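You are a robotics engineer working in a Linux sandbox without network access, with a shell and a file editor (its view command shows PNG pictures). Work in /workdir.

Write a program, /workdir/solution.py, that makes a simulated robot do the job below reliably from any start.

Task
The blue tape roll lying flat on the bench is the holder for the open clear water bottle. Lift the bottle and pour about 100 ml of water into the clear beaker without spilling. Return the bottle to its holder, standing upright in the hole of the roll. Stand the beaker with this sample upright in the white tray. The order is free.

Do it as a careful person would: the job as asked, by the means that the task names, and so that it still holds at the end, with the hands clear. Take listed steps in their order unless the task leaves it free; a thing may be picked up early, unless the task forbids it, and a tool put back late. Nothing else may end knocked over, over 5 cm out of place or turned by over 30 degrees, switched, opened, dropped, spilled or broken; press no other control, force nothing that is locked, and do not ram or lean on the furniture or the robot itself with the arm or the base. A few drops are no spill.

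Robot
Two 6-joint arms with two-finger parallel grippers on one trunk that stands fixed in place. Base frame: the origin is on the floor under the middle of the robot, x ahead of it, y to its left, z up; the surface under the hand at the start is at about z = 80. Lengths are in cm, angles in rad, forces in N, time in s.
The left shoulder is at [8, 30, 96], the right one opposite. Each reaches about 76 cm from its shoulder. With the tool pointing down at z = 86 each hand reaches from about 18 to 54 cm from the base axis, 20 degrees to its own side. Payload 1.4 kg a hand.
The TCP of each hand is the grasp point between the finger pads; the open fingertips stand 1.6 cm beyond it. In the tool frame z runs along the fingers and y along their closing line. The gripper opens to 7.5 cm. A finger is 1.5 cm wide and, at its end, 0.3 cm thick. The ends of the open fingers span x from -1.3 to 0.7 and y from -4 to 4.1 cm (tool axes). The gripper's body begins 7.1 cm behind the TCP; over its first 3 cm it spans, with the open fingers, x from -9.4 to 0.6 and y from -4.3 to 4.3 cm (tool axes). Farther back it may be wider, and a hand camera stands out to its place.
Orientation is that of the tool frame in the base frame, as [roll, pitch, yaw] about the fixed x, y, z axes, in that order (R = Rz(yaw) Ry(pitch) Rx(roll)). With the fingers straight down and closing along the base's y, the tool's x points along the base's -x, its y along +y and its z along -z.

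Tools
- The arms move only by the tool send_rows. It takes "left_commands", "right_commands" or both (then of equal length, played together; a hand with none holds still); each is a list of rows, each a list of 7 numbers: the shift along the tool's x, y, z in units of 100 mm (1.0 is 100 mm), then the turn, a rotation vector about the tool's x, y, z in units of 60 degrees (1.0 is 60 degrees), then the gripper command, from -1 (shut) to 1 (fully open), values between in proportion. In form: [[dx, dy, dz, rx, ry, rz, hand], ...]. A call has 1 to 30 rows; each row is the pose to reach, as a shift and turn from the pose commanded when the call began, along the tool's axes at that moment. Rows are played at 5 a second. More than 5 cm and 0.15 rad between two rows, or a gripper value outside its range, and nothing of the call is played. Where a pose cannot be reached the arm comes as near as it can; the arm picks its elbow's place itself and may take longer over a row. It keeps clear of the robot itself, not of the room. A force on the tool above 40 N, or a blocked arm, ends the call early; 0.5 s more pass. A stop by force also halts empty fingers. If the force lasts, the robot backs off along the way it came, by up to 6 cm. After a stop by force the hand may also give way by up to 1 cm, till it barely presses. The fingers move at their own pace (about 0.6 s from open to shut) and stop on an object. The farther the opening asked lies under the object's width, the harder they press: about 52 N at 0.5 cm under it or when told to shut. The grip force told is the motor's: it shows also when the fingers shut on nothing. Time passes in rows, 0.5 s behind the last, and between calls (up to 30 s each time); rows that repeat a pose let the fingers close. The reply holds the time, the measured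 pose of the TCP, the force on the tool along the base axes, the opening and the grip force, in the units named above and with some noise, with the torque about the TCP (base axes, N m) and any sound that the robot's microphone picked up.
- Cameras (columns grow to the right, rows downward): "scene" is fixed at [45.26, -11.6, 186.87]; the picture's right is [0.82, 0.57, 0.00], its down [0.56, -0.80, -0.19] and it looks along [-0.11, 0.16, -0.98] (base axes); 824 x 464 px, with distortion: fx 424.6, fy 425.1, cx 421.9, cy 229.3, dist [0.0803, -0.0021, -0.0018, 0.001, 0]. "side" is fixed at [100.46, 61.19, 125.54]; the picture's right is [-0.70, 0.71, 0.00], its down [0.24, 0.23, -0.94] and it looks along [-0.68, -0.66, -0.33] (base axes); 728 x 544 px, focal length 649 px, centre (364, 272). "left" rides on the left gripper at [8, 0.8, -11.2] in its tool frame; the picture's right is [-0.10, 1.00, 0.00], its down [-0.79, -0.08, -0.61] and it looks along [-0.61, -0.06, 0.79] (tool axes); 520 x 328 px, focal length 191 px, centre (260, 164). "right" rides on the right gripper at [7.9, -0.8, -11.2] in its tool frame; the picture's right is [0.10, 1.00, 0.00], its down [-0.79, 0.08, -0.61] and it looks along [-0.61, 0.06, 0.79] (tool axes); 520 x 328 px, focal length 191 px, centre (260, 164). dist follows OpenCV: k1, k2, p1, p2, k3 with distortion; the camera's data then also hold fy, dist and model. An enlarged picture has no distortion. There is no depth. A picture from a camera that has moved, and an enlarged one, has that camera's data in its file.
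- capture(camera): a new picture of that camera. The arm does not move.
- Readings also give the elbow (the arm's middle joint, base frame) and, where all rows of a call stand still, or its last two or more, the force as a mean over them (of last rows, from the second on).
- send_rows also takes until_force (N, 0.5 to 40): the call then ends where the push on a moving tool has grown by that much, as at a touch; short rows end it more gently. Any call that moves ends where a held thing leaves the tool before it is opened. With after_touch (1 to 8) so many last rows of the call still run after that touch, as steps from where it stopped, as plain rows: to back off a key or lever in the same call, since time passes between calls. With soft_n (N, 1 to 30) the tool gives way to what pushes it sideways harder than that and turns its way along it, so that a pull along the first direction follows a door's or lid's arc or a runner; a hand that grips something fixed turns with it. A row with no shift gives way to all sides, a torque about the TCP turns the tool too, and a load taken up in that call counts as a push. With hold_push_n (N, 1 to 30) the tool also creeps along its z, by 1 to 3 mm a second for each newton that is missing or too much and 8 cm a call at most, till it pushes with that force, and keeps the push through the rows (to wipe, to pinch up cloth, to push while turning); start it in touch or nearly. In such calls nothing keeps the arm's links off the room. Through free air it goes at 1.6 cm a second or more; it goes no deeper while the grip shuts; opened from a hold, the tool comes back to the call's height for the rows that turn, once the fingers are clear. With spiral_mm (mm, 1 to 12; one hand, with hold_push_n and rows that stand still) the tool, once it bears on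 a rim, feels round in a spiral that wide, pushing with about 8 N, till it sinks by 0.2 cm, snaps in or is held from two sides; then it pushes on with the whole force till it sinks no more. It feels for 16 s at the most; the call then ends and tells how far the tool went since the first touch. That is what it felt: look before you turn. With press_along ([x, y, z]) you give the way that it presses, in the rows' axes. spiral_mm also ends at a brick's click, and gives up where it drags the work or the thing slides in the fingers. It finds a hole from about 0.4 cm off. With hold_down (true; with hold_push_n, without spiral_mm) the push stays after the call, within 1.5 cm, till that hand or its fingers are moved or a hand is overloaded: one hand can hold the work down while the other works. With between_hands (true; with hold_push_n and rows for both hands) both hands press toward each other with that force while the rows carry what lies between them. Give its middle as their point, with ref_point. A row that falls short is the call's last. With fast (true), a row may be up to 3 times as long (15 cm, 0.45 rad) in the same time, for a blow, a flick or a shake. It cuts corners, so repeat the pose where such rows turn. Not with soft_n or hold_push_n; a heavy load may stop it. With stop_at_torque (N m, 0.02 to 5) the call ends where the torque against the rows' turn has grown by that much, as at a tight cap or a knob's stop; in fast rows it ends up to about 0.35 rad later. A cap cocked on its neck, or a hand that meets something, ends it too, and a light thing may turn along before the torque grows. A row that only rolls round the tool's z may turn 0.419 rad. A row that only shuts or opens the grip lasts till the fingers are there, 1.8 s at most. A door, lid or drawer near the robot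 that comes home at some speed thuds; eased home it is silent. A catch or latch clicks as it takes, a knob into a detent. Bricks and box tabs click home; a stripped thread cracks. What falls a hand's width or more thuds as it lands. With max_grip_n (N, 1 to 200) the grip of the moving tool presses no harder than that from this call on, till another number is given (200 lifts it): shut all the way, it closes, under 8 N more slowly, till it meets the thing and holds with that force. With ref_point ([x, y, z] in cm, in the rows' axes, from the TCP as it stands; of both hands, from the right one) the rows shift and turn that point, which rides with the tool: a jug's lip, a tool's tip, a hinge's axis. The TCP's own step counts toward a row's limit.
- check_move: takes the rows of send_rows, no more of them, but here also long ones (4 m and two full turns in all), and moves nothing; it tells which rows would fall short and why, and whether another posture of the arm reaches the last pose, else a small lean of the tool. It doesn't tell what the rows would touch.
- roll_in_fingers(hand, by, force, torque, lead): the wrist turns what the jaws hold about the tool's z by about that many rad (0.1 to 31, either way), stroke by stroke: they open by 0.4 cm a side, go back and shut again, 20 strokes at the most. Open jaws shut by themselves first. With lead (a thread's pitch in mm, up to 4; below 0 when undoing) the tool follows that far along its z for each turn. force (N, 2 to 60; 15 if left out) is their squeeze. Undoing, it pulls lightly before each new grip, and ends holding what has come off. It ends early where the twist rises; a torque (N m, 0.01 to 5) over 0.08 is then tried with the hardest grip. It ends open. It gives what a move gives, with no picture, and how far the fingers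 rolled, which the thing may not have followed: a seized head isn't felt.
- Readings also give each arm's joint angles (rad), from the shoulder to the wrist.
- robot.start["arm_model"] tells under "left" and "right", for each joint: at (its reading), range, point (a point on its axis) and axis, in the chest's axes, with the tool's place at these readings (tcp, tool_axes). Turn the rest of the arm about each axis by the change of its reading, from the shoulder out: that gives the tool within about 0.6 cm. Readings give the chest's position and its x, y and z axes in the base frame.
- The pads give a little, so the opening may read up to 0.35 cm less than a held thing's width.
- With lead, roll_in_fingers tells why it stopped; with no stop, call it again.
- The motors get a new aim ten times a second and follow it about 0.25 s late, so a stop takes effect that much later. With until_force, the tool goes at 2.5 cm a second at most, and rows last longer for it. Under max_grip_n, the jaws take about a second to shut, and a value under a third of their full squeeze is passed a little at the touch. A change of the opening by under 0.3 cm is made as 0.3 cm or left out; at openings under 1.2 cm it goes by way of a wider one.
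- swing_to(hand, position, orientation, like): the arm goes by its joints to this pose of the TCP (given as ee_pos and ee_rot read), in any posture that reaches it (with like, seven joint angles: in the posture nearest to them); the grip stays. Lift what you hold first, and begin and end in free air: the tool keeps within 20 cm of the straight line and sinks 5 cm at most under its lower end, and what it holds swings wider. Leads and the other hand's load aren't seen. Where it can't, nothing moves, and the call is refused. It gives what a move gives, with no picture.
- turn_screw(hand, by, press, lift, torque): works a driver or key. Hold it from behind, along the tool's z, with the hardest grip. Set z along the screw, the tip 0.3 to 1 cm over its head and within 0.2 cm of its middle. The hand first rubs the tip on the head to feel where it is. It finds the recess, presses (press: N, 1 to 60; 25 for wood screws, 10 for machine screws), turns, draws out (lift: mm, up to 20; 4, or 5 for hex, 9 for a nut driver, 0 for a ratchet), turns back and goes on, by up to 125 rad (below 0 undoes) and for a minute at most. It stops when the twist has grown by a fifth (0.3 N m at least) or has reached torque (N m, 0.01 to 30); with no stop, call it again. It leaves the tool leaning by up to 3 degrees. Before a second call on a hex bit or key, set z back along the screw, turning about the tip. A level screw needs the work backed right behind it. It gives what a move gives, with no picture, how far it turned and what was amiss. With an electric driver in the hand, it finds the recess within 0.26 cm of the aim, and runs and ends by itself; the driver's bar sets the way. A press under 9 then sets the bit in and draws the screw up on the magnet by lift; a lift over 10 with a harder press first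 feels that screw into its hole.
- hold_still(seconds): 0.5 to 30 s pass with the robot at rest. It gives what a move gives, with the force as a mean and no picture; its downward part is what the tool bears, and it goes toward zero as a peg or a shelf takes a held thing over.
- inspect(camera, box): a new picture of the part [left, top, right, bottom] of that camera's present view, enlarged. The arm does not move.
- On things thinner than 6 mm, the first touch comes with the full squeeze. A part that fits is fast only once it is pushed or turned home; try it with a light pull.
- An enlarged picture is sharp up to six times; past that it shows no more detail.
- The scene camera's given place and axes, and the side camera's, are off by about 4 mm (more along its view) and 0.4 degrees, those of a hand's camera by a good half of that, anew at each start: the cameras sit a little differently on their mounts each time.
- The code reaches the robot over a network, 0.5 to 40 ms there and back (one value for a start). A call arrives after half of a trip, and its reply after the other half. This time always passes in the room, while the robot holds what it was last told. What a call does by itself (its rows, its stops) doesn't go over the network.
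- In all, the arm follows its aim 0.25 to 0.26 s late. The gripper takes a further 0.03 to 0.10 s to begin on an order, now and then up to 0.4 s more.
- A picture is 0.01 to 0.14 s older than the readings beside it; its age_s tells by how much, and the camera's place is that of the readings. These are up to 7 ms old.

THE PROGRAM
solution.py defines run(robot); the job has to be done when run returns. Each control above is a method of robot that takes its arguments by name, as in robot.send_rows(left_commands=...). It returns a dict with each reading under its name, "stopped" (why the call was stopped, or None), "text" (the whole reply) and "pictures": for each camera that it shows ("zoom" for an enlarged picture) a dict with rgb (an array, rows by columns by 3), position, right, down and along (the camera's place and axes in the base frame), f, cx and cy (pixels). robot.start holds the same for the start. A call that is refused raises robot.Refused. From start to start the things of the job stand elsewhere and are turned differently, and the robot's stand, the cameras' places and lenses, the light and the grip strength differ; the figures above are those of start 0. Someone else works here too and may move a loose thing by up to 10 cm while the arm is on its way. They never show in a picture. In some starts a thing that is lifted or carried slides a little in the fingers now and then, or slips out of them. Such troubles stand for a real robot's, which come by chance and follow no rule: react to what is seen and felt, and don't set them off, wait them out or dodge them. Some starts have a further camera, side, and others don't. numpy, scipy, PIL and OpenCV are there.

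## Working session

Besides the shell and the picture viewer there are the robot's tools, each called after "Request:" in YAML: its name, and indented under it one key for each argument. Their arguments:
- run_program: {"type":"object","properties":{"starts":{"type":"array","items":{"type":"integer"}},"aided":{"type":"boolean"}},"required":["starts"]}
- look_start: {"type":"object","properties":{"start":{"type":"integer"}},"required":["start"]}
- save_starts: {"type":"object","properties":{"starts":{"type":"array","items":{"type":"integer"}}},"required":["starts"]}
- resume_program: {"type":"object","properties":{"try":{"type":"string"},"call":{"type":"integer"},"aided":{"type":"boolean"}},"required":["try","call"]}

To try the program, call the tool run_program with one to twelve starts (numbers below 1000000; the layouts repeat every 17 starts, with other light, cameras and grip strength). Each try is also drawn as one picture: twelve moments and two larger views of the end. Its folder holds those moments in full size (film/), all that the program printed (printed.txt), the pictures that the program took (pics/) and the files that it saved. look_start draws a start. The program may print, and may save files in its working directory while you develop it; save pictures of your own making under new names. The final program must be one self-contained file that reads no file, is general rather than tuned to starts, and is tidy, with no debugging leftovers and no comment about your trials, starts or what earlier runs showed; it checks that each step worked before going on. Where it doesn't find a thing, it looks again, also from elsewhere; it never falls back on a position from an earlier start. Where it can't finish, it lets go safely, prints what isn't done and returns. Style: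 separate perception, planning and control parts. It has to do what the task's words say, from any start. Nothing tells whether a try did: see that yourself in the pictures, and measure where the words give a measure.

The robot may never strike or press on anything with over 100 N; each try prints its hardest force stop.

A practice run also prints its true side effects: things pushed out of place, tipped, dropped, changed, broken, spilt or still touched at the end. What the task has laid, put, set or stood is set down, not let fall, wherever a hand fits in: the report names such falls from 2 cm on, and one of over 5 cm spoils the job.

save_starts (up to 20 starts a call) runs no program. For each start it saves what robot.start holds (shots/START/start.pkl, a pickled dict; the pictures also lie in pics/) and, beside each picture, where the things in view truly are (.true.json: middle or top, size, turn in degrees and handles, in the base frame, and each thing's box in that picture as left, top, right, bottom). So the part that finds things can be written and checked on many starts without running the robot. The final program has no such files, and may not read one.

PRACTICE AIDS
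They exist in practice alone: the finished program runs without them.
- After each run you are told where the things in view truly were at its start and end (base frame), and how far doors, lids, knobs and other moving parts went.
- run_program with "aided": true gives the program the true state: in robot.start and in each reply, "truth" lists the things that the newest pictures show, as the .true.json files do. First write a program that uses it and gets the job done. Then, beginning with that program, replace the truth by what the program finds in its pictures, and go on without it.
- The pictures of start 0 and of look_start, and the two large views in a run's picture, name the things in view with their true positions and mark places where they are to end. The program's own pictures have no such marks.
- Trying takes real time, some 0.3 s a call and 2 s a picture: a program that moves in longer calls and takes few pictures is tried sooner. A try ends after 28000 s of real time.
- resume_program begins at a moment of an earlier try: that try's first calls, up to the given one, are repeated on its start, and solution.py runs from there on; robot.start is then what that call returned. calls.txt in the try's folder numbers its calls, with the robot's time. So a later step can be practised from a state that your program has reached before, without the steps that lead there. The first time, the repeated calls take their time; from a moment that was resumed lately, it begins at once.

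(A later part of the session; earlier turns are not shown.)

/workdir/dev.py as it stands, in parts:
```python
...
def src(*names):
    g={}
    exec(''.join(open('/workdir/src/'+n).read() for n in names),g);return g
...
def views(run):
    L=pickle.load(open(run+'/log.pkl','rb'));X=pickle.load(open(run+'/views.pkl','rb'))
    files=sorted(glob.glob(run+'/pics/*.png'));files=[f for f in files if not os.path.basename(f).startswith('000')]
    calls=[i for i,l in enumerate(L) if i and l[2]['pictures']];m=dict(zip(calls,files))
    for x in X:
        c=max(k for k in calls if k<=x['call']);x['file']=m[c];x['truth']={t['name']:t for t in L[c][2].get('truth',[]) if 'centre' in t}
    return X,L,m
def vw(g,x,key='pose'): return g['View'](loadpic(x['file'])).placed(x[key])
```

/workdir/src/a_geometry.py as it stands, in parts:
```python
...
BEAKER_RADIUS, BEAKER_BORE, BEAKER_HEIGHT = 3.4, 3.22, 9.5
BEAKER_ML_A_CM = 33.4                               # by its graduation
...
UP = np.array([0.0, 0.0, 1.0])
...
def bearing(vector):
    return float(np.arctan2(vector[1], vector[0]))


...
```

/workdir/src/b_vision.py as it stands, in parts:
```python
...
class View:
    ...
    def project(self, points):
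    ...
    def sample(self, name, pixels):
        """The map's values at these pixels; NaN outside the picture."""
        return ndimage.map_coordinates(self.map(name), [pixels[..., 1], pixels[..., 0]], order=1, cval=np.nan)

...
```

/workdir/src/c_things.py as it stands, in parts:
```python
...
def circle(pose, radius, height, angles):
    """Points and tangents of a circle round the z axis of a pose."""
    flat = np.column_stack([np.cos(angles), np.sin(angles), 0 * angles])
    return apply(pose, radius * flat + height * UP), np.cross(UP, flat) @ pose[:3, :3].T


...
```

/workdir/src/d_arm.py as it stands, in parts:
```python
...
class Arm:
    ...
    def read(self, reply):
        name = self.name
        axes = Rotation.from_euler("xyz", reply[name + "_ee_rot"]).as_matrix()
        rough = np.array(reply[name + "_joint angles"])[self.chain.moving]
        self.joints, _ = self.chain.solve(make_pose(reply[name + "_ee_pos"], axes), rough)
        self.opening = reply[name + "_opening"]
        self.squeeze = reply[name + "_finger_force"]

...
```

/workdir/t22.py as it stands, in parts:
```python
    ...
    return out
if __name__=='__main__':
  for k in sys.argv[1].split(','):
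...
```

```bash
cd /workdir && cat src/f_job.py
```

```text
# ======================================================================================================
# Control: the job
# ======================================================================================================

ATTEMPTS = 10
DRY_TILT, FULL_TILT = 56, 98    # degrees: nothing runs out of the bottle yet; it is all but empty
ML_A_DEGREE = 15.0              # what runs out of it as it is tipped further
RUNS_ON = 0.3                   # the share of the last rise that is still to come
WATER_WEIGHT = 0.0098           # N a ml


class Job:
    """The right hand pours while the left one's camera watches the level; then the left hand moves the beaker."""

    def __init__(self, robot):
        self.robot = robot
        self.scene = Camera(robot, "scene")
        self.pourer, self.helper = Arm(robot, "right"), Arm(robot, "left")
        self.roll = Thing("tape roll", roll_outlines, roll_outlines, None, ROLL_RADIUS, ROLL_HEIGHT)
        self.bottle = Thing("bottle", collar_outlines, standing_bottle_outlines, held_bottle_outlines,
                            BOTTLE_RADIUS, BOTTLE_HEIGHT)
        self.beaker = Thing("beaker", rim_outlines, beaker_outlines, held_beaker_outlines,
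                            BEAKER_RADIUS + 0.5, BEAKER_HEIGHT)
        self.tray = Thing("tray", tray_outlines, tray_outlines, None, 9.0, TRAY_HEIGHT, tuple(deg(range(0, 180, 5))))
        self.loads = {self.pourer: self.bottle, self.helper: self.beaker}
        self.volume = 0.0               # in the beaker
        self.sampled = False
        self.tilt = DRY_TILT            # degrees: how far the bottle has been tipped
        self.neck_offset = np.zeros(3)  # from where the pouring hand has the neck to where the watching one sees it
        self.beaker_shows = None        # the share of its outlines, before the water runs

    # ---- where things are ----

    def standing_things(self):
        held = [thing for arm, thing in self.loads.items() if arm.held is not None]
        return [thing for thing in (self.roll, self.bottle, self.beaker, self.tray) if thing not in held]

    def search(self, thing, camera, view):
        return thing.search(camera, view, [self.roll] if thing is self.beaker else [])

    def survey(self, from_hands):
        """Find all that is not in a hand."""
        view = self.scene.look()
        for thing in self.standing_things():
            thing.pose = self.search(thing, self.scene, view)
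        for thing in self.standing_things():
            if thing.pose is None and from_hands:
                thing.pose = self.search_from_hands(thing)

    def search_from_hands(self, thing):
        for arm in (arm for arm in self.loads if arm.held is None):
            for across in (25, 0):
                middle = spot((50, arm.side * across))
                arm.move(watching_pose(arm, middle, arm.heading_to(middle), 30, 22, deg(65)))
                for known in self.standing_things():
                    if known.pose is not None and distance(known.foot, middle) < 22:
                        arm.calibrate(known)
                pose = self.search(thing, arm, arm.look())
                if pose is not None:
                    self.stand_by(arm)
                    return pose
            self.stand_by(arm)
        return None

    def need(self, *things):
        for thing in things:
            if thing.pose is None:
                raise Trouble(f"the {thing.name} is not to be seen")

    def in_place(self, thing):
        pose, seen = thing.close_look(self.scene, thing.pose)
        return seen > 0.45 and distance(pose[:3, 3], thing.foot) < 0.5

    def confirm(self, thing):
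        """Make sure, as far as the camera above can see, that a thing has not been moved."""
        if not self.in_place(thing):
            pose = self.search(thing, self.scene, self.scene.look())
            if pose is not None and distance(pose[:3, 3], thing.foot) > 0.5:
                raise Trouble(f"the {thing.name} has been moved")

    def sight(self, arm, thing, *others):
        """Set the hand right by what its own camera sees of a thing."""
        if not arm.calibrate(thing, *others):
            raise Trouble(f"the {arm.name} hand does not see the {thing.name} where it stood")

    def line_up(self, arm, pose, *landmarks):
        """Go to a pose near a thing, and correct by sight till the hand is truly there; False if it is not seen."""
        for _ in range(4):
            arm.move(pose, pace=5, within=0.12)
            if not arm.calibrate(*landmarks):
                return False
            if distance(arm.pose()[:2, 3], pose[:2, 3]) < 0.17:
                break
        return True

    def bottle_in_roll(self):
        if self.pourer.held is not None or self.bottle.pose is None or self.roll.pose is None:
            return False
        return distance(self.bottle.foot, self.roll.foot) < 0.9

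    def beaker_in_tray(self):
        if self.helper.held is not None or self.beaker.pose is None or self.tray.pose is None:
            return False
        return bool(np.all(abs(apply(inverse(self.tray.pose), self.beaker.foot)[:2]) < TRAY_HALF - BEAKER_RADIUS - 0.5))

    def not_done(self):
        steps = (("the sample is not poured", self.sampled), ("the bottle is not in its roll", self.bottle_in_roll()),
                 ("the beaker is not in the tray", self.beaker_in_tray()))
        return [words for words, done in steps if not done]

    # ---- moves that both hands make ----

    def stand_by(self, arm, swing=0.45):
        """Take the arm out of the way of the things and of the camera above."""
        if arm.held is not None:
            arm.move(*carrying_aside_poses(arm, swing), pace=10)
            return
        if arm.grip < 1:
            arm.release()
        arm.move(*leaving_poses(arm, swing), pace=10)

    def take(self, arm, style, landmarks, weight, yaw_cost=lambda yaw: 0.0):
        """Grasp the arm's thing from the side and lift it."""
        thing = self.loads[arm]
        avoid = [other for other in self.standing_things() if other not in landmarks]
        yaw = side_yaw(arm, lambda yaw: grasp_pose(thing, style, yaw), avoid, yaw_cost)
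        above = grasp_pose(thing, style, yaw, 10, thing.height + 4 - style[0], deg(50) - style[1])
        for pose in (above, grasp_pose(thing, style, yaw, 8, 2), grasp_pose(thing, style, yaw, 5.5)):
            arm.move(pose, pace=10, within=0.3)
            self.confirm(thing)
            self.sight(arm, *landmarks)
        if not self.line_up(arm, grasp_pose(thing, style, yaw, 3.5), *landmarks):
            raise Trouble(f"the {thing.name} is not between the fingers")
        self.confirm(thing)
        arm.play(arm.route([grasp_pose(thing, style, yaw)], pace=4))
        arm.set_grip(-1)
        if not arm.holds():
            raise Trouble(f"the fingers missed the {thing.name}")
        here = arm.pose()
        arm.held = inverse(here) @ make_pose(thing.foot, turn(yaw * UP))
        arm.held[1, 3] -= apply(arm.held, style[0] * UP)[1]
        arm.load_point = apply(arm.held, 0.6 * style[0] * UP)
        arm.shift_load(shifted(here, 0.5 * UP), weight)
        arm.set_load(weight, 0.5)
        self.lift(arm, landmarks[0], yaw)

    def lift(self, arm, place, yaw):
        """Raise a thing from its place, watching how it sits; one that slides is put back for a new grip."""
        thing, grasped = self.loads[arm], arm.held
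        for height in (2.0, 4.0, 7.0):
            arm.play(arm.route([carrying_pose(grasped, place.foot + height * UP, yaw)], pace=3))
            arm.review_hold(thing)
            slide = -apply(inverse(grasped), arm.held[:3, 3])[2]
            if slide > 1.0 and (place is thing or height - slide < place.height - 0.3):
                self.set_down(arm, place.foot, yaw, lambda: True)
                raise Trouble(f"the {thing.name} slid in the fingers")
            arm.learn()

    def set_down(self, arm, foot, yaw, safe=lambda: False):
        """Lower the load till it is borne, and let go; if that comes too early, only where safe() says so."""
        goal, weight = carrying_pose(arm.held, foot, yaw), arm.weight
        height = arm.touch_down(goal)
        if height > 1.3 and not safe():
            arm.shift_load(shifted(goal, (height + 1) * UP), weight)
            raise Trouble(f"the {self.loads[arm].name} met something on its way down")
        arm.release()

    # ---- pouring ----

    def watch_beaker(self):
        """Bring the left hand's camera to where it sees the beaker's walls."""
        arm, beaker = self.helper, self.beaker
        for station in beaker_watching_poses(arm, beaker, self.tray):
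            arm.move(station, within=0.3)
            self.confirm(beaker)
            self.sight(arm, beaker)
        self.sight(arm, beaker)

    def watch_pour(self, least=0.0):
        """Note where the bottle's neck truly is, and the water in the beaker; False if its level is lost from sight."""
        bottle = self.pourer.pose() @ self.pourer.held
        neck = circle(bottle, 3.0, COLLAR_HEIGHT, full_circle(8))[0]
        view = self.helper.look(np.vstack([self.beaker.hull(self.beaker.pose, 0.5), neck]))
        offset = collar_offset(view, bottle)
        self.neck_offset = self.neck_offset if offset is None else offset
        seen, volume = beaker_seen(view, self.beaker.pose), water_seen(view, self.beaker.pose, least, 1.7 * SAMPLE_ML)
        self.beaker_shows = self.beaker_shows or seen
        if volume is None and seen < 0.65 * self.beaker_shows:
            raise Trouble("the beaker is no longer under the bottle")
        if volume is None:
            return self.volume == 0
        self.pourer.set_load(self.pourer.weight - (volume - self.volume) * WATER_WEIGHT)
        self.volume = volume
        return True

    def pour(self):
        """Tip the bottle further in small steps till the level is right, and read it again once the water is calm."""
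        arm, foot = self.pourer, self.beaker.foot
        swing = pouring_swing(arm, foot)
        self.neck_offset, self.beaker_shows = np.zeros(3), None

        def pose(tilt):
            return shifted(pouring_pose(arm, arm.held, foot, deg(tilt), swing), -self.neck_offset)

        arm.move(*map(pose, (8, 20, 32, 44, DRY_TILT)), pace=10, within=0.3)
        self.confirm(self.beaker)
        self.watch_pour()
        for _ in range(5):
            if self.volume > SAMPLE_ML - 8 or self.tilt >= FULL_TILT:
                break
            if self.tilt > DRY_TILT + 10:
                arm.move(pose(self.tilt - 10), pace=6)
                self.watch_pour()
                self.tilt -= 3
                arm.move(pose(self.tilt), pace=6)
            before = self.volume
            while self.volume < SAMPLE_ML - 5 and self.tilt < FULL_TILT:
                missing = SAMPLE_ML - self.volume - RUNS_ON * (self.volume - before)
                early, before = self.tilt < DRY_TILT + 10, self.volume
                self.tilt += 6 if early else np.clip(0.8 * missing / ML_A_DEGREE, 0.0, 2.2)
                arm.move(pose(self.tilt), pace=6, hold=0 if early else 10)
                if not self.watch_pour(self.volume - 15):
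                    break
            arm.move(*map(pose, (max(self.tilt - 10, DRY_TILT), DRY_TILT)), pace=12, hold=10)
            self.watch_pour()
        self.sampled = self.volume > 0.85 * SAMPLE_ML
        arm.move(*map(pose, (44, 32, 20, 8)), pace=10)

    # ---- putting away ----

    def take_bottle(self):
        if self.pourer.held is None:
            self.need(self.bottle)
            landmarks = [self.roll, self.bottle] if self.bottle_in_roll() else [self.bottle]
            self.take(self.pourer, BOTTLE_GRASP, landmarks, 2.7 - self.volume * WATER_WEIGHT)

    def take_beaker(self):
        if self.helper.held is None:
            spout = spout_bearing(self.scene.look(self.beaker.hull(self.beaker.pose, 2.5)), self.beaker.pose)
            self.take(self.helper, BEAKER_GRASP, [self.beaker], 1.1 + self.volume * WATER_WEIGHT, spout_cost(spout))

    def return_bottle(self):
        arm, roll = self.pourer, self.roll
        yaw = side_yaw(arm, lambda yaw: carrying_pose(arm.held, roll.foot, yaw), [self.beaker])

        def over(place, height):
            return carrying_pose(arm.held, place + height * UP, yaw)

        arm.move(over(roll.foot, 7), pace=10, within=0.3)
        arm.review_hold(self.bottle)
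        arm.move(over(roll.foot, 4), pace=5, within=0.2)
        arm.doubt_place(0.3)
        if not arm.calibrate(roll):
            arm.move(over(beside(arm, roll, yaw, self.beaker), 4), pace=6, within=0.2)
            self.sight(arm, roll)
            self.sight(arm, roll)
            arm.move(over(roll.foot, 4), pace=6)
        arm.review_hold(self.bottle)
        self.line_up(arm, over(roll.foot, 3.3), roll)
        self.set_down(arm, roll.foot, yaw)

    def stand_beaker(self):
        arm, tray = self.helper, self.tray
        floor = tray.foot + TRAY_FLOOR * UP
        yaw = side_yaw(arm, lambda yaw: carrying_pose(arm.held, floor, yaw), [self.bottle])
        arm.move(raised_pose(arm, 7.5), carrying_pose(arm.held, floor + 7 * UP, yaw), pace=10, within=0.3)
        arm.review_hold(self.beaker)
        arm.move(carrying_pose(arm.held, floor + 5 * UP, yaw), pace=5)
        self.confirm(tray)
        self.sight(arm, tray)
        arm.move(carrying_pose(arm.held, floor + 4 * UP, yaw), pace=5, within=0.25)
        self.set_down(arm, floor, yaw, lambda: self.in_place(tray))

    # ---- the whole ----

    def work(self):
        """Do the steps that are left."""
        if not self.sampled:
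            self.need(self.beaker, self.roll)
            self.watch_beaker()
            self.take_bottle()
            self.pour()
        if not self.bottle_in_roll():
            self.need(self.roll)
            self.take_bottle()
            self.return_bottle()
            self.stand_by(self.pourer)
        if self.sampled and not self.beaker_in_tray():
            self.need(self.beaker, self.tray)
            self.take_beaker()
            self.stand_beaker()

    def put_away(self, arm):
        """Stand what the hand still holds on a free part of the bench, and withdraw."""
        if arm.held is not None:
            place = free_place(self.loads[arm], self.standing_things())
            yaw = side_yaw(arm, lambda yaw: carrying_pose(arm.held, place, yaw), self.standing_things())
            arm.move(*(carrying_pose(arm.held, place + up * UP, yaw) for up in (11.5, 4)), pace=8)
            self.set_down(arm, place, yaw)
        self.stand_by(arm)

    def tried(self, step, *arguments):
        try:
            step(*arguments)
        except (Trouble, self.robot.Refused) as trouble:
            print("Trouble:", trouble)

    def do(self):
        """Look at what is left to do and do it, till a look shows all done. Returns what is not."""
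        for attempt in range(ATTEMPTS + 1):
            for arm in self.loads:
                self.tried(self.stand_by, arm, 0.9 if attempt % 3 == 2 else 0.45)
            self.tried(self.survey, attempt >= 2)
            if attempt == ATTEMPTS or not self.not_done():
                break
            self.tried(self.work)
        left = self.not_done()
        for arm in self.loads if left else ():
            self.tried(self.put_away, arm)
        return left


def run(robot):
    job = Job(robot)
    left = job.do()
    print(f"Not done: {'; '.join(left)}." if left else f"Done, with {job.volume:.0f} ml in the beaker.")
```

```bash
cd /workdir && cat harness.py dev.py t18.py brief.py; ls runs | tail -50
```

```text
# ---- development harness (never part of the final program) ----
import pickle as _pk, sys as _sys
class _Rec:
    def __init__(s, r):
        s._r=r; s.start=r.start; s.Refused=r.Refused; s.log=[('start',{},s._strip(r.start))]; s.pos={}
    def _strip(s,rep):
        d={k:v for k,v in rep.items() if k!='pictures'}
        d['pictures']={c:{k:v for k,v in p.items() if k!='rgb'} for c,p in rep.get('pictures',{}).items()}
        return d
    def __getattr__(s,n):
        def call(**kw):
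            rep=getattr(s._r,n)(**kw); s.log.append((n,kw,s._strip(rep)))
            if rep.get('stopped'): note('STOP',rep['stopped'])
            extra=[l for l in rep['text'].split('\n') if 'sound' in l or 'heard' in l or 'reach' in l]
            if extra: note('TEXT',extra)
            for t in rep.get('truth',[]):
                if 'centre' in t and t['name'] in _N.values():
                    old=s.pos.get(t['name']);s.pos[t['name']]=t['centre']
                    if old and n!='send_rows' and distance(old,t['centre'])>1.5 and t['foot_top_z'][0]<80.1: note('MOVED?',t['name'],old,t['centre'])
            return rep
        return call
_R=None;_J=None;_X=[]
_N={'tape roll':'masking tape','bottle':'rinse water bottle','beaker':'lab beaker','tray':'weighing tray'}
def truth(name):
    for n,kw,rep in _R.log[::-1]:
        for t in rep.get('truth',[]):
            if t['name']==_N[name] and 'centre' in t: return t
def note(*a):
    with np.printoptions(precision=2,suppress=True,linewidth=200):
        print(f'[{len(_R.log)-1}]',*[round(float(v),2) if isinstance(v,(float,np.floating)) else v for v in a],file=open('trace.txt','a'))
def _vs(name,P):
    t=truth(name)
    if not t: return ''
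    h={'bottle':8.4,'beaker':4.75}.get(name,0);d=apply(P,h*UP)-t['centre']
    return f"vs[{d[0]:+.2f} {d[1]:+.2f}"+(f" {d[2]:+.2f}] tilt {np.degrees(np.arccos(min(1,P[2,2]))):.1f}/{t['tilt']}" if h else ']')
_last=[None];_view=[None]
_fo=fit_outlines
def fit_outlines(*a,**k):
    _last[0]=_fo(*a,**k);return _last[0]
_fw=fit_widely
def fit_widely(*a,**k):
    _last[0]=_fw(*a,**k);_last.append(a[3]);return _last[0]
def _wrap(cls,name,after):
    if not hasattr(cls,name): return
    f=getattr(cls,name)
    def g(s,*a,**k):
        r=f(s,*a,**k);after(s,r,*a,**k);return r
    setattr(cls,name,g)
def _before(cls,name,fn):
    f=getattr(cls,name)
    def g(s,*a,**k):
        fn(s,*a,**k);return f(s,*a,**k)
    setattr(cls,name,g)
def _keep(tag,view,**k): _X.append(dict(tag=tag,call=len(_R.log)-1,pose=view.pose,**k))
def _time(): return [l[2]['time'] for l in _R.log if 'time' in l[2]][-1]
_wrap(Arm,'look',lambda s,r,*a:_view.__setitem__(0,r))
_wrap(Thing,'close_look',lambda s,r,c,p:note(c.name,s.name,r[0][:2,3],r[1],_vs(s.name,r[0])))
def _cal(s,r,*things):
    view=_view[0]
    note('cal',s.name,things[0].name,r,np.array(_last[0].seen),'reach',_last[-1],np.degrees(s.error[:6]),s.pose()[:3,3]-s.pose(np.zeros(9))[:3,3],'d',(s.pose()@s.mount)[:3,3]-view.eye)
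    _keep('cal',view,after=s.pose()@s.mount,things={t.name:t.pose for t in things},ok=r,hand=s.pose(),held=s.held)
_wrap(Arm,'calibrate',_cal)
_before(Arm,'review_hold',lambda s,t:setattr(s,'_held0',s.held))
def _rev(s,r,thing):
    d=inverse(s._held0)@s.held;note('hold',thing.name,'foot',d[:3,3],np.degrees(turn_vector(d[:3,:3])),'W',s.weight,'open',s.opening,_vs(thing.name,s.pose()@s.held))
    _keep('hold',_view[0],name=thing.name,thing=s.pose()@s.held,before=s.pose()@s._held0,hand=s.pose())
_wrap(Arm,'review_hold',_rev)
_ws=water_seen;_w=[None]
def water_seen(view,beaker,*a,**k):
    r=_ws(view,beaker,*a,**k);P=_J.pourer.pose()@_J.pourer.held if _J.pourer.held is not None else np.eye(4)
    _keep('water',view,beaker=beaker,bottle=P);_w[0]=r;return r
_wrap(Job,'pour',lambda s,r:s.helper.look(s.beaker.hull(s.beaker.pose,0.3)))
_wrap(Job,'watch_pour',lambda s,r,*a:note('pour t',_time(),round(s.tilt,1),s.neck_offset,_w[0],s.volume,'W',s.pourer.weight,_vs('bottle',s.pourer.pose()@s.pourer.held)))
_sb=spout_bearing
def spout_bearing(v,p):
    r=_sb(v,p);t=truth('beaker');note('spout',np.degrees(r)%360,t and (t['yaw']+180)%360);return r
_sy=side_yaw
def side_yaw(arm,f,*a):
    r=_sy(arm,f,*a);note('yaw',arm.name,np.degrees(r),'off',np.degrees(r-arm.heading_to(f(0)[:3,3])));return r
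def _rel(s):
    if s.held is not None: note('release',s.name,(s.pose()@s.held)[:3,3],'open',s.opening,'t',_time())
_before(Arm,'release',_rel)
_wrap(Arm,'touch_down',lambda s,r,g:note('touch',s.name,r,_vs(_J.loads[s].name,s.pose()@s.held)))
_wrap(Arm,'set_grip',lambda s,r,g:note('grip',s.name,g,s.opening,s.squeeze))
_before(Job,'work',lambda s:note('WORK',s.not_done(),'t',_time()))
_ti=Trouble.__init__
Trouble.__init__=lambda s,*a:(note('TROUBLE',*a),_ti(s,*a))[1]
_wrap(Job,'__init__',lambda s,r,robot:globals().__setitem__('_J',s))
_run=run
def run(robot):
    global _R
    _R=_Rec(robot)
    try: _run(_R)
    finally: _pk.dump(_R.log,open('log.pkl','wb'));_pk.dump(_X,open('views.pkl','wb'))
import pickle,json,glob,os,cv2,numpy as np
np.set_printoptions(precision=2,suppress=True,linewidth=200)
def src(*names):
    g={}
    exec(''.join(open('/workdir/src/'+n).read() for n in names),g);return g
def loadpic(path):
    p=json.load(open(path[:-4]+'.json'));p['rgb']=cv2.imread(path)[:,:,::-1].copy();return p
def draw(view,outlines,s=2,col=(0,0,255),im=None):
    if im is None: im=cv2.resize(view.rgb[:,:,::-1],None,fx=s,fy=s,interpolation=cv2.INTER_CUBIC)
    for o in outlines:
        for q in o.view.project(o.points):
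            cv2.circle(im,(int((q[0]+.5)*s*4-2),int((q[1]+.5)*s*4-2)),5,col,-1,cv2.LINE_AA,2)
    return im
def shot_truth(s):
    out={}
    for f in sorted(glob.glob(f'/workdir/shots/{s}/pics/*.true.json')):
        T=json.load(open(f));T=T if isinstance(T,list) else T.get('things',T)
        for t in T:
            if 'centre' in t: out[{'weighing tray':'tray','lab beaker':'beaker','rinse water bottle':'bottle','masking tape':'roll'}.get(t['name'],t['name'])]=t
    return out
def views(run):
    L=pickle.load(open(run+'/log.pkl','rb'));X=pickle.load(open(run+'/views.pkl','rb'))
    files=sorted(glob.glob(run+'/pics/*.png'));files=[f for f in files if not os.path.basename(f).startswith('000')]
    calls=[i for i,l in enumerate(L) if i and l[2]['pictures']];m=dict(zip(calls,files))
    for x in X:
        c=max(k for k in calls if k<=x['call']);x['file']=m[c];x['truth']={t['name']:t for t in L[c][2].get('truth',[]) if 'centre' in t}
    return X,L,m
def vw(g,x,key='pose'): return g['View'](loadpic(x['file'])).placed(x[key])
from dev import *
import sys
from mont import mont
g=src('a_geometry.py','b_vision.py','c_things.py');globals().update(g)
ims=[]
for run in sys.argv[1:]:
    X,L,m=views(run);W=[x for x in X if x['tag']=='water']
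    if not W: continue
    x=W[-1];c=min(k for k in m if k>x['call']);v=View(loadpic(m[c])).placed(x['pose'])
    px=v.project(Thing(0,0,0,0,3.5,7.5).hull(x['beaker'],.2));lo=np.maximum(px.min(0).astype(int),0);hi=px.max(0).astype(int)
    im=cv2.resize(v.rgb[lo[1]:hi[1],lo[0]:hi[0],::-1],(315,420),interpolation=cv2.INTER_CUBIC)[::-1,::-1].copy()
    cv2.putText(im,run.split('_')[1]+' %.0f'%(water_seen(v,x['beaker'],0,170) or 0),(3,18),0,.6,(0,0,255),2);ims.append(im)
mont(ims,6,'v/a.png',315)
import re,sys,glob,os
for r in sorted(glob.glob(f'/workdir/runs/{sys.argv[1]}_start*'),key=lambda r:int(r.split('start')[1])):
    if not os.path.exists(r+'/trace.txt'): continue
    print('==',os.path.basename(r),open(r+'/printed.txt').read().strip().split('\n')[-1])
    for l in open(r+'/trace.txt'):
        l=re.sub(' +',' ',l.strip());show=any(k in l for k in ('MOVED','TROUBLE','TEXT','False'))
        m=re.search(r'hold \w+ foot \[([^\]]*)\] \[([^\]]*)\]',l)
        if m:
            f=[float(v) for v in m[1].split()];a=[float(v) for v in m[2].split()]
            t=re.search(r'([-+.\d]+)\] tilt ([\d.]+)/(\d+)',l)
            show=max(map(abs,f))>0.5 or max(map(abs,a))>2.5 or (t and (abs(float(t[1]))>0.6 or abs(float(t[2])-float(t[3]))>3.5)) or not any(f)
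        m=re.search(r'touch \w+ ([-\d.]+)',l)
        if m:
            t=re.search(r'tilt ([\d.]+)/(\d+)',l);show=abs(float(m[1]))>0.5 or (t and float(t[2])>2)
        m=re.search(r'grip \w+ -1 ([\d.]+)',l)
        if m: show=not 6.4<float(m[1])<7.15
        if show: print('  ',l[:135])
011_start8
012_start1
012_start2
013_start1
013_start2
014_start1
014_start12
014_start3
014_start8
015_start0
015_start10
015_start11
015_start13
015_start14
015_start15
015_start16
015_start4
015_start5
015_start6
015_start7
015_start9
016_start0
016_start1
016_start15
016_start17
016_start2
016_start4
016_start5
016_start7
017_start20
017_start21
017_start22
018_start23
018_start24
018_start25
018_start26
018_start27
018_start28
018_start29
018_start30
018_start31
018_start32
018_start33
018_start35
019_start0
019_start15
019_start21
019_start29
019_start33
019_start4
```

```bash
cd /workdir && cat > t24.py <<'EOF'
from dev import *
import sys
from multiprocessing import Pool
g=src('a_geometry.py','b_vision.py','c_things.py');globals().update(g)
H=np.arange(-0.5,7.0,0.025);V=H*BEAKER_ML_A_CM
def edges(view,beaker):
    out=[]
    for wall,way in ((0,-1),(np.pi,1)):
        angles = bearing(view.eye - beaker[:3, 3]) + wall + np.linspace(-1.15, 1.15, 60)
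        pixels = view.project(circle(beaker, BEAKER_BORE, 0, angles)[0] + H[:, None, None] * UP)
        out.append([2.5*way*ndimage.gaussian_filter(view.sample(name, pixels), (blur, 0.7), order=(1, 0)) * blur / contrast for name, blur, contrast in (("light", 4, 0.08), ("red", 6, 0.04))])
    return np.nan_to_num(out)
def score(e):
    near,far=np.clip(e,-0.3,1).mean((1,3))
    s=np.max([(0.6 * np.roll(near, slosh) + 0.4 * np.minimum(np.roll(far, -slosh), np.roll(near, slosh) + 0.15))* (1 - 0.0015 * slosh ** 2) for slosh in range(-10, 11)], 0)
    s[(V<9)|(V>170)]=0
    i=np.argmax(s);o=s.copy();o[abs(V-V[i])<15]=0
    return V[i],s[i],V[np.argmax(o)],o.max()
def one(run):
    try: X,L,m=views(run)
    except Exception as e: return run+' none'
    W=[x for x in X if x['tag']=='water'];bg=None;last=None;t=''
    for x in W:
        e=edges(vw(g,x),x['beaker'])
        new= last is None or np.linalg.norm(x['beaker']-last['beaker'])>1e-6 or np.linalg.norm(x['pose']-last['pose'])>0.3
        if new: bg=np.maximum(e,0);t+='\n  |'
        last=x
        a=score(e);b=score(e-bg)
        f=lambda a:(f'{a[0]:.0f}:{a[1]:.2f}/{a[3]:.2f}' if a[1]>.3 else f'({a[1]:.2f})')
        t+=f' {f(a)}>{f(b)}'
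    return os.path.basename(run)+t
if __name__=='__main__':
    runs=sorted(r for p in sys.argv[1:] for r in glob.glob(f'/workdir/runs/{p}*'))
    with Pool(8) as p:
        for t in p.imap(one,runs): print(t)
EOF
nproc; time python3 t24.py 018 019 | cut -c1-420
```

```text
2
018_start23
  | (0.16)>(0.00) (0.15)>(0.00) (0.15)>(0.00) (0.15)>(0.00) (0.16)>(0.00) (0.15)>(0.00) (0.16)>(0.00) (0.14)>(0.00) (0.16)>(0.00) (0.16)>(0.00) (0.16)>(0.08) 41:0.55/0.16>42:0.50/0.11 68:0.31/0.12>(0.28) (0.29)>(0.23) 90:0.68/0.14>90:0.63/0.09 90:0.65/0.14>91:0.61/0.09 91:0.66/0.13>91:0.62/0.07 90:0.67/0.13>91:0.62/0.09 91:0.66/0.12>91:0.62/0.07 91:0.67/0.12>91:0.62/0.08 94:0.60/0.19>93:0.54/0.11 99:0.60/0.17>99:0.53
018_start24
  | (0.09)>(0.00) (0.11)>(0.00) (0.12)>(0.00) (0.09)>(0.00) (0.11)>(0.00) (0.10)>(0.00) (0.10)>(0.00) (0.09)>(0.00) (0.11)>(0.00) (0.11)>(0.00) (0.21)>(0.17) 36:0.33/0.18>36:0.30/0.15 65:0.55/0.23>65:0.51/0.14 87:0.48/0.17>88:0.44/0.12 94:0.44/0.18>94:0.41/0.15 (0.27)>(0.21) 104:0.66/0.14>104:0.60/0.08
018_start25
  | (0.11)>(0.00) (0.13)>(0.00) (0.14)>(0.00) (0.16)>(0.01) (0.12)>(0.00) (0.12)>(0.00) (0.13)>(0.00) (0.14)>(0.01) (0.12)>(0.00) (0.16)>(0.02) (0.27)>(0.21) 62:0.55/0.14>62:0.49/0.04 78:0.49/0.17>78:0.42/0.09 (0.27)>(0.22) 94:0.62/0.13>94:0.56/0.07
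018_start26
  | (0.12)>(0.00) (0.10)>(0.00) (0.10)>(0.00) (0.10)>(0.00) (0.11)>(0.00) (0.11)>(0.00) (0.13)>(0.00) (0.12)>(0.01) (0.20)>(0.13) 42:0.63/0.18>43:0.58/0.10 73:0.38/0.23>73:0.32/0.16 91:0.59/0.16>90:0.51/0.12 101:0.47/0.25>102:0.42/0.12 104:0.56/0.24>104:0.52/0.10
018_start27
  | (0.18)>(0.00) (0.16)>(0.00) (0.17)>(0.00) (0.18)>(0.00) (0.20)>(0.00) (0.16)>(0.00) (0.18)>(0.00) (0.18)>(0.00) (0.17)>(0.00) (0.16)>(0.07) 40:0.67/0.30>40:0.66/0.25 67:0.41/0.29>66:0.35/0.26 91:0.47/0.15>91:0.43/0.09 97:0.48/0.17>97:0.46/0.13 97:0.68/0.13>97:0.66/0.09
018_start28
  | (0.07)>(0.00) (0.11)>(0.00) (0.08)>(0.00) (0.10)>(0.00) (0.09)>(0.00) (0.08)>(0.00) (0.08)>(0.00) (0.09)>(0.00) (0.14)>(0.09) 33:0.52/0.17>33:0.50/0.14 61:0.40/0.23>61:0.36/0.19 87:0.48/0.18>87:0.44/0.14 98:0.50/0.16>98:0.46/0.10 100:0.57/0.18>99:0.53/0.11
018_start29
  | (0.15)>(0.00) (0.16)>(0.02) (0.15)>(0.00) (0.13)>(0.00) (0.16)>(0.00) (0.16)>(0.00) (0.17)>(0.00) (0.15)>(0.00) (0.15)>(0.00) (0.21)>(0.14) 40:0.47/0.18>40:0.45/0.14 68:0.64/0.17>68:0.61/0.12 89:0.41/0.23>89:0.35/0.09 99:0.55/0.17>99:0.51/0.14 100:0.67/0.36>101:0.64/0.11
018_start30
  | (0.04)>(0.00) (0.06)>(0.00) (0.05)>(0.01) (0.06)>(0.00) (0.05)>(0.00) (0.08)>(0.00) (0.08)>(0.00) (0.05)>(0.00) (0.06)>(0.00) (0.04)>(0.00) (0.05)>(0.00) (0.19)>(0.16) 50:0.57/0.23>49:0.54/0.19 75:0.66/0.21>75:0.64/0.18 89:0.60/0.21>89:0.57/0.18 99:0.44/0.21>99:0.39/0.18 99:0.69/0.20>99:0.65/0.17
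018_start31
  | (0.13)>(0.00) (0.11)>(0.01) (0.14)>(0.00) (0.13)>(0.00) (0.14)>(0.01) (0.16)>(0.00) (0.14)>(0.00) (0.16)>(0.00) (0.16)>(0.00) (0.13)>(0.00) (0.16)>(0.10) 42:0.60/0.17>42:0.57/0.12 72:0.60/0.17>72:0.55/0.10 91:0.52/0.27>91:0.48/0.11 102:0.54/0.18>102:0.48/0.12 100:0.69/0.25>100:0.64/0.12
018_start32
  | (0.11)>(0.00) (0.11)>(0.00) (0.16)>(0.01) (0.15)>(0.00) (0.14)>(0.01) (0.14)>(0.01) (0.13)>(0.00) (0.14)>(0.00) (0.14)>(0.00) (0.14)>(0.00) (0.22)>(0.16) 39:0.58/0.19>39:0.56/0.14 70:0.70/0.18>70:0.65/0.12 92:0.57/0.16>91:0.52/0.11 99:0.53/0.19>100:0.46/0.15 102:0.79/0.21>103:0.76/0.09
018_start33
  | (0.10)>(0.00) (0.13)>(0.00) (0.12)>(0.00) (0.13)>(0.00) (0.08)>(0.00) (0.10)>(0.00) (0.11)>(0.02) (0.10)>(0.00) (0.13)>(0.02) (0.12)>(0.00) (0.13)>(0.06) 44:0.55/0.24>45:0.52/0.19 71:0.61/0.15>71:0.57/0.07 104:0.38/0.24>92:0.33/0.18 93:0.70/0.14>93:0.66/0.08
018_start35
  | (0.12)>(0.00) (0.13)>(0.01) (0.12)>(0.00) (0.13)>(0.00) (0.14)>(0.00) (0.14)>(0.01) (0.13)>(0.00) (0.12)>(0.01) (0.12)>(0.00) (0.14)>(0.01) (0.17)>(0.11) 32:0.59/0.15>33:0.57/0.11 62:0.54/0.24>61:0.46/0.21 84:0.44/0.23>84:0.38/0.19 98:0.49/0.15>98:0.44/0.11 100:0.76/0.12>100:0.71/0.07
019_start0
  | (0.07)>(0.00) (0.08)>(0.00) (0.08)>(0.00) (0.07)>(0.00) (0.09)>(0.01) (0.07)>(0.00) (0.07)>(0.00) (0.08)>(0.01) (0.17)>(0.10) 34:0.38/0.28>34:0.35/0.20 64:0.60/0.12>65:0.57/0.08 89:0.55/0.19>89:0.52/0.12 104:0.55/0.14>104:0.48/0.10 104:0.77/0.16>104:0.71/0.11
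019_start15
  | 170:0.41/0.23>(0.00)
019_start21
  | (0.14)>(0.00) (0.13)>(0.00) (0.13)>(0.00) (0.15)>(0.00) (0.11)>(0.00) (0.12)>(0.00) (0.12)>(0.00) (0.12)>(0.00) (0.12)>(0.00) (0.12)>(0.00) (0.28)>(0.25) 44:0.37/0.18>44:0.33/0.11 73:0.46/0.20>73:0.43/0.06 94:0.42/0.24>94:0.36/0.08 101:0.34/0.32>(0.30) 98:0.43/0.26>99:0.37/0.09
019_start29
  | (0.12)>(0.00) (0.11)>(0.01) (0.09)>(0.01) (0.11)>(0.00) (0.10)>(0.00) (0.11)>(0.00) (0.10)>(0.00) (0.10)>(0.00) (0.10)>(0.00) (0.11)>(0.00) (0.28)>(0.20) 32:0.42/0.24>32:0.40/0.21 59:0.56/0.27>59:0.54/0.16 85:0.43/0.23>85:0.38/0.09 99:0.44/0.22>99:0.41/0.10 99:0.65/0.17>99:0.60/0.13
019_start33
  | (0.10)>(0.00) (0.11)>(0.02) (0.08)>(0.00) (0.12)>(0.01) (0.13)>(0.02) (0.10)>(0.00) (0.12)>(0.01) (0.11)>(0.01) (0.09)>(0.00) (0.13)>(0.01) (0.23)>(0.15) 40:0.50/0.24>40:0.47/0.18 69:0.56/0.16>69:0.53/0.07 99:0.41/0.23>89:0.33/0.19 94:0.68/0.14>94:0.60/0.04
019_start4
  | (0.11)>(0.00) (0.11)>(0.00) (0.10)>(0.00) (0.13)>(0.01) (0.11)>(0.00) (0.11)>(0.00) (0.12)>(0.00) (0.12)>(0.00) (0.12)>(0.00) (0.23)>(0.14) 42:0.49/0.16>42:0.44/0.13 74:0.50/0.18>74:0.45/0.08 92:0.50/0.21>91:0.45/0.14 99:0.55/0.22>99:0.46/0.08 99:0.69/0.27>99:0.64/0.09
real	0m3.845s
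user	0m5.857s
sys	0m1.082s
```

```bash
cd /workdir && python3 - <<'EOF'
import re
s=open('t24.py').read()
s=s.replace("""        t+=f' {f(a)}>{f(b)}'""","""        t+=f' {b[0]:.0f}:{b[1]:.2f}' if b[1]>0.05 else '.'""")
open('t24.py','w').write(s)
EOF
python3 t24.py 015 016 017 018 019 | tr -d '\n' | sed 's/01[5-9]_start/\n&/g' | cut -c1-250
```

```text
015_start0  |........ 16:0.13 38:0.52 65:0.56 94:0.34 111:0.38 112:0.74
015_start10  |......... 25:0.20 45:0.58 73:0.56 97:0.49 113:0.34 111:0.66
015_start11  |.......... 21:0.15 39:0.50 68:0.47 92:0.47 104:0.30 106:0.57
015_start13  |.......... 53:0.11 34:0.48 60:0.52 83:0.38 101:0.43 101:0.64
015_start14  |........ 55:0.08 39:0.62 69:0.43 90:0.32 112:0.36 112:0.57
015_start15  |........... 27:0.15 38:0.54 70:0.63 94:0.29 103:0.59 105:0.76
015_start16  |......... 94:0.07 45:0.48 72:0.27 95:0.30 108:0.34 108:0.68
015_start4  |......... 23:0.16 42:0.42 70:0.40 90:0.30 106:0.37 107:0.48
015_start5
015_start6  |.......... 20:0.06 40:0.53 78:0.32 92:0.51 100:0.38 104:0.63
015_start7  |.......... 23:0.17 53:0.57 79:0.55 103:0.49 104:0.72
015_start9  |.......... 28:0.11 42:0.60 67:0.46 108:0.17 95:0.62
016_start0  |......... 35:0.22 60:0.65 79:0.49 93:0.46 100:0.45 103:0.77
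016_start1  |.......... 27:0.26 39:0.46 67:0.63 91:0.58 104:0.56 104:0.76
016_start15  |.......... 86:0.05 28:0.33 59:0.43 78:0.32 85:0.54 99:0.37 99:0.65
016_start17  |........ 27:0.08 41:0.64 64:0.60 89:0.45 102:0.49 102:0.70
016_start2  |......... 25:0.11 43:0.54 72:0.47 94:0.57 100:0.56 104:0.70
016_start4  |.......... 24:0.10 47:0.47 75:0.56 92:0.59 104:0.48 105:0.64
016_start5  |........ 21:0.11 33:0.44 63:0.39 85:0.45 107:0.44 99:0.62
016_start7  |......... 28:0.21 50:0.34 78:0.43 94:0.35 111:0.22 105:0.70
017_start20  |.......... 30:0.12 47:0.28 74:0.41 103:0.22 94:0.52
017_start21  |......... 22:0.21 31:0.39 70:0.33 84:0.36 95:0.26 95:0.54
017_start22  |.......... 30:0.19 53:0.62 78:0.50 95:0.40 94:0.69
018_start23  |.......... 27:0.08 42:0.50 68:0.28 81:0.23 90:0.63 91:0.61 91:0.62 91:0.62 91:0.62 91:0.62 93:0.54 99:0.53 101:0.57
018_start24  |.......... 41:0.17 36:0.30 65:0.51 88:0.44 94:0.41 101:0.21 104:0.60
018_start25  |.......... 28:0.21 62:0.49 78:0.42 94:0.22 94:0.56
018_start26  |........ 32:0.13 43:0.58 73:0.32 90:0.51 102:0.42 104:0.52
018_start27  |......... 23:0.07 40:0.66 66:0.35 91:0.43 97:0.46 97:0.66
018_start28  |........ 43:0.09 33:0.50 61:0.36 87:0.44 98:0.46 99:0.53
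018_start29  |......... 18:0.14 40:0.45 68:0.61 89:0.35 99:0.51 101:0.64
018_start30  |........... 24:0.16 49:0.54 75:0.64 89:0.57 99:0.39 99:0.65
018_start31  |.......... 27:0.10 42:0.57 72:0.55 91:0.48 102:0.48 100:0.64
018_start32  |.......... 23:0.16 39:0.56 70:0.65 91:0.52 100:0.46 103:0.76
018_start33  |.......... 26:0.06 45:0.52 71:0.57 92:0.33 93:0.66
018_start35  |.......... 23:0.11 33:0.57 61:0.46 84:0.38 98:0.44 100:0.71
019_start0  |........ 57:0.10 34:0.35 65:0.57 89:0.52 104:0.48 104:0.71
019_start15  |.
019_start21  |.......... 27:0.25 44:0.33 73:0.43 94:0.36 102:0.30 99:0.37
019_start29  |.......... 17:0.20 32:0.40 59:0.54 85:0.38 99:0.41 99:0.60
019_start33  |.......... 64:0.15 40:0.47 69:0.53 89:0.33 94:0.60
019_start4  |......... 17:0.14 42:0.44 74:0.45 91:0.45 99:0.46 99:0.64
```

```bash
cd /workdir && cut -c1-170 runs/019_start15/trace.txt | head -50; head -70 runs/019_start15/calls.txt | cut -c1-100 | sed -n 1,40p
```

```text
[4] scene tape roll [ 57.9  -19.39] 0.84 vs[-0.60 -0.39]
[5] scene bottle [ 57.48 -19.38] 1.0 vs[-0.52 -0.38 +0.00] tilt 0.0/0
[6] scene beaker [45.1  -1.97] 0.98 vs[-0.50 -0.27 +0.05] tilt 0.0/0
[7] scene tray [56.7  14.95] 1.0 vs[-0.40 -0.55]
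[7] WORK ['the sample is not poured', 'the beaker is not in the tray'] t 10.1
[9] scene beaker [45.1  -1.98] 0.98 vs[-0.50 -0.28 +0.05] tilt 0.0/0
[10] cal left beaker True [0.92 0.93 0.88] reach 7.79 [ 0.24 -0.31 -0.16 -1.59 -1.35 -1.5 ] [-0.75 -0.79  0.4 ] d [-0.62 -0.22 -0.01]
[12] scene beaker [45.26 -1.84] 0.02 vs[-2.04 +4.76 +0.05] tilt 0.0/0
[14] scene beaker [46.99 -7.53] 0.97 vs[-0.61 -0.23 +0.05] tilt 0.0/0
[14] TROUBLE the beaker has been moved
[19] scene tape roll [ 57.9  -19.39] 0.84 vs[-0.60 -0.39]
[20] scene bottle [ 57.48 -19.38] 1.0 vs[-0.52 -0.38 +0.00] tilt 0.0/0
[21] scene beaker [ 48.13 -10.9 ] 0.97 vs[-0.57 -0.20 +0.05] tilt 0.0/0
[22] scene tray [56.7  14.95] 1.0 vs[-0.40 -0.55]
[22] WORK ['the sample is not poured', 'the beaker is not in the tray'] t 26.4
[25] scene beaker [ 48.13 -10.9 ] 0.97 vs[-0.57 -0.20 +0.05] tilt 0.0/0
[26] cal left beaker True [0.84 0.77 0.84] reach 1.24 [ 0.27 -0.32 -0.16 -1.53 -1.14 -0.38] [-0.98 -0.88  0.54] d [-0.28 -0.19  0.01]
[29] scene beaker [ 48.13 -10.9 ] 0.97 vs[-0.57 -0.20 +0.05] tilt 0.0/0
[30] cal left beaker True [0.59 0.55 0.78] reach 1.6 [ 0.27 -0.32 -0.17 -0.97 -1.26 -0.54] [-1.1  -0.81  0.56] d [-0.09  0.1   0.08]
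[31] cal left beaker True [0.64 0.57 0.75] reach 0.84 [ 0.27 -0.34 -0.27 -0.75 -1.26 -0.57] [-1.08 -0.84  0.62] d [ 0.03 -0.03  0.08]
[31] yaw right 26.64 off 15.0
[33] scene bottle [ 57.48 -19.38] 1.0 vs[-0.52 -0.38 +0.00] tilt 0.0/0
[34] cal right tape roll True [0.65 0.71 0.   0.73] reach 7.89 [-0.06  0.16 -0.13  4.31  0.87  5.16] [-0.71  0.01 -0.55] d [-0.83  0.83  0.41]
[36] scene bottle [ 57.48 -19.38] 1.0 vs[-0.52 -0.38 +0.00] tilt 0.0/0
[37] cal right tape roll True [0.62 0.79 0.   0.4 ] reach 2.0 [-0.13  0.26  0.15  3.72  0.34  3.99] [-0.5  -0.13 -1.22] d [-0.23 -0.43 -0.07]
[39] scene bottle [ 57.48 -19.38] 1.0 vs[-0.52 -0.38 +0.00] tilt 0.0/0
[40] cal right tape roll True [0.62 0.79 0.   0.35] reach 0.86 [-0.24  0.22  0.19  3.72  0.36  3.92] [-0.45 -0.46 -1.22] d [ 0.06 -0.27  0.01]
[44] cal right tape roll True [0.6  0.81 0.   0.29] reach 0.77 [-0.26  0.26  0.19  3.73  0.33  3.91] [-0.4  -0.54 -1.28] d [ 0.03 -0.05 -0.03]
[45] scene bottle [ 57.48 -19.38] 1.0 vs[-0.52 -0.38 +0.00] tilt 0.0/0
[47] grip right -1 6.7 44.9
[50] hold bottle foot [-0.03 -0.22  0.09] [ 0.6  -0.3   0.15] W 2.7 open 6.7 vs[-0.74 -0.45 +0.20] tilt 1.1/0
[52] hold bottle foot [ 0.07 -0.01 -0.06] [-0.03 -0.65  0.  ] W 2.33 open 6.7 vs[-0.73 -0.46 +0.18] tilt 1.3/1
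[54] hold bottle foot [-0.   -0.01 -0.01] [-0.06 -0.03 -0.01] W 2.27 open 6.7 vs[-0.75 -0.50 +0.20] tilt 1.3/0
[60] scene beaker [ 48.08 -10.93] 0.81 vs[-0.62 -0.23 +0.05] tilt 0.0/0
[61] pour t 70.2 56 [ 0.27  0.14 -0.97] 169.51 169.51 W 0.5 vs[-0.71 -0.63 +0.71] tilt 55.9/57
[63] yaw right 26.83 off 15.0
[68] hold bottle foot [-0.06 -0.03 -0.07] [-0.59 -0.22 -0.13] W 0.5 open 6.58 vs[-0.67 -0.44 +0.09] tilt 0.3/1
[71] cal right tape roll True [0.62 0.63] reach 1.3 [-0.25  0.36  0.3   3.81  0.27  4.2 ] [-0.35 -0.44 -1.47] d [ 0.01  0.18 -0.11]
[72] hold bottle foot [ 0. -0. -0.] [-0.03 -0.02 -0.01] W 0.5 open 6.58 vs[-0.68 -0.54 -0.13] tilt 0.6/1
[75] cal right tape roll True [0.65 0.62] reach 0.7 [-0.25  0.36  0.31  3.77  0.25  4.2 ] [-0.36 -0.43 -1.46] d [-0.01  0.01  0.01]
[79] touch right -0.07 vs[-0.51 -0.48 -0.08] tilt 0.7/1
[79] release right [ 58.08 -19.33  79.93] open 6.58 t 89.6
[80] grip right 1 7.5 0.0
[83] spout 312.0 315.0
[83] yaw left -44.16 off 0.0
[85] scene beaker [ 48.13 -10.9 ] 0.97 vs[-0.57 -0.20 +0.05] tilt 0.0/0
[86] cal left beaker True [0.64 0.54 0.75] reach 1.04 [ 0.26 -0.36 -0.25 -0.79 -1.35 -0.83] [-1.12 -0.78  0.71] d [-0.    0.08  0.04]
[89] scene beaker [ 48.13 -10.9 ] 0.97 vs[-0.57 -0.20 +0.05] tilt 0.0/0
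[90] cal left beaker True [0.38 0.45 0.91] reach 1.51 [ 0.29 -0.34 -0.07 -0.95 -1.31 -0.46] [-1.31 -0.72  0.87] d [-0.22  0.03  0.07]
[92] scene beaker [ 48.12 -10.9 ] 0.97 vs[-0.58 -0.20 +0.05] tilt 0.0/0
1 5.2 s send_rows
2 10.1 s send_rows
3 10.1 s capture
4 10.3 s inspect
5 10.4 s inspect
6 10.6 s inspect
7 10.9 s inspect
8 15.9 s send_rows
9 15.9 s inspect
10 15.9 s inspect
11 17.7 s send_rows
12 17.7 s inspect
13 17.7 s capture
14 17.8 s inspect
15 18.6 s send_rows
16 25.1 s send_rows
17 26.4 s send_rows
18 26.4 s capture
19 26.5 s inspect
20 26.7 s inspect
21 26.8 s inspect
22 27.0 s inspect
23 32.9 s send_rows
24 33.6 s send_rows
25 33.7 s inspect
26 33.7 s inspect
27 35.1 s send_rows
28 35.9 s send_rows
29 35.9 s inspect
30 35.9 s inspect
31 36.1 s inspect
32 41.2 s send_rows
33 41.2 s inspect
34 41.3 s inspect
35 44.3 s send_rows
36 44.3 s inspect
37 44.4 s inspect
38 45.7 s send_rows
39 45.7 s inspect
40 45.8 s inspect
```

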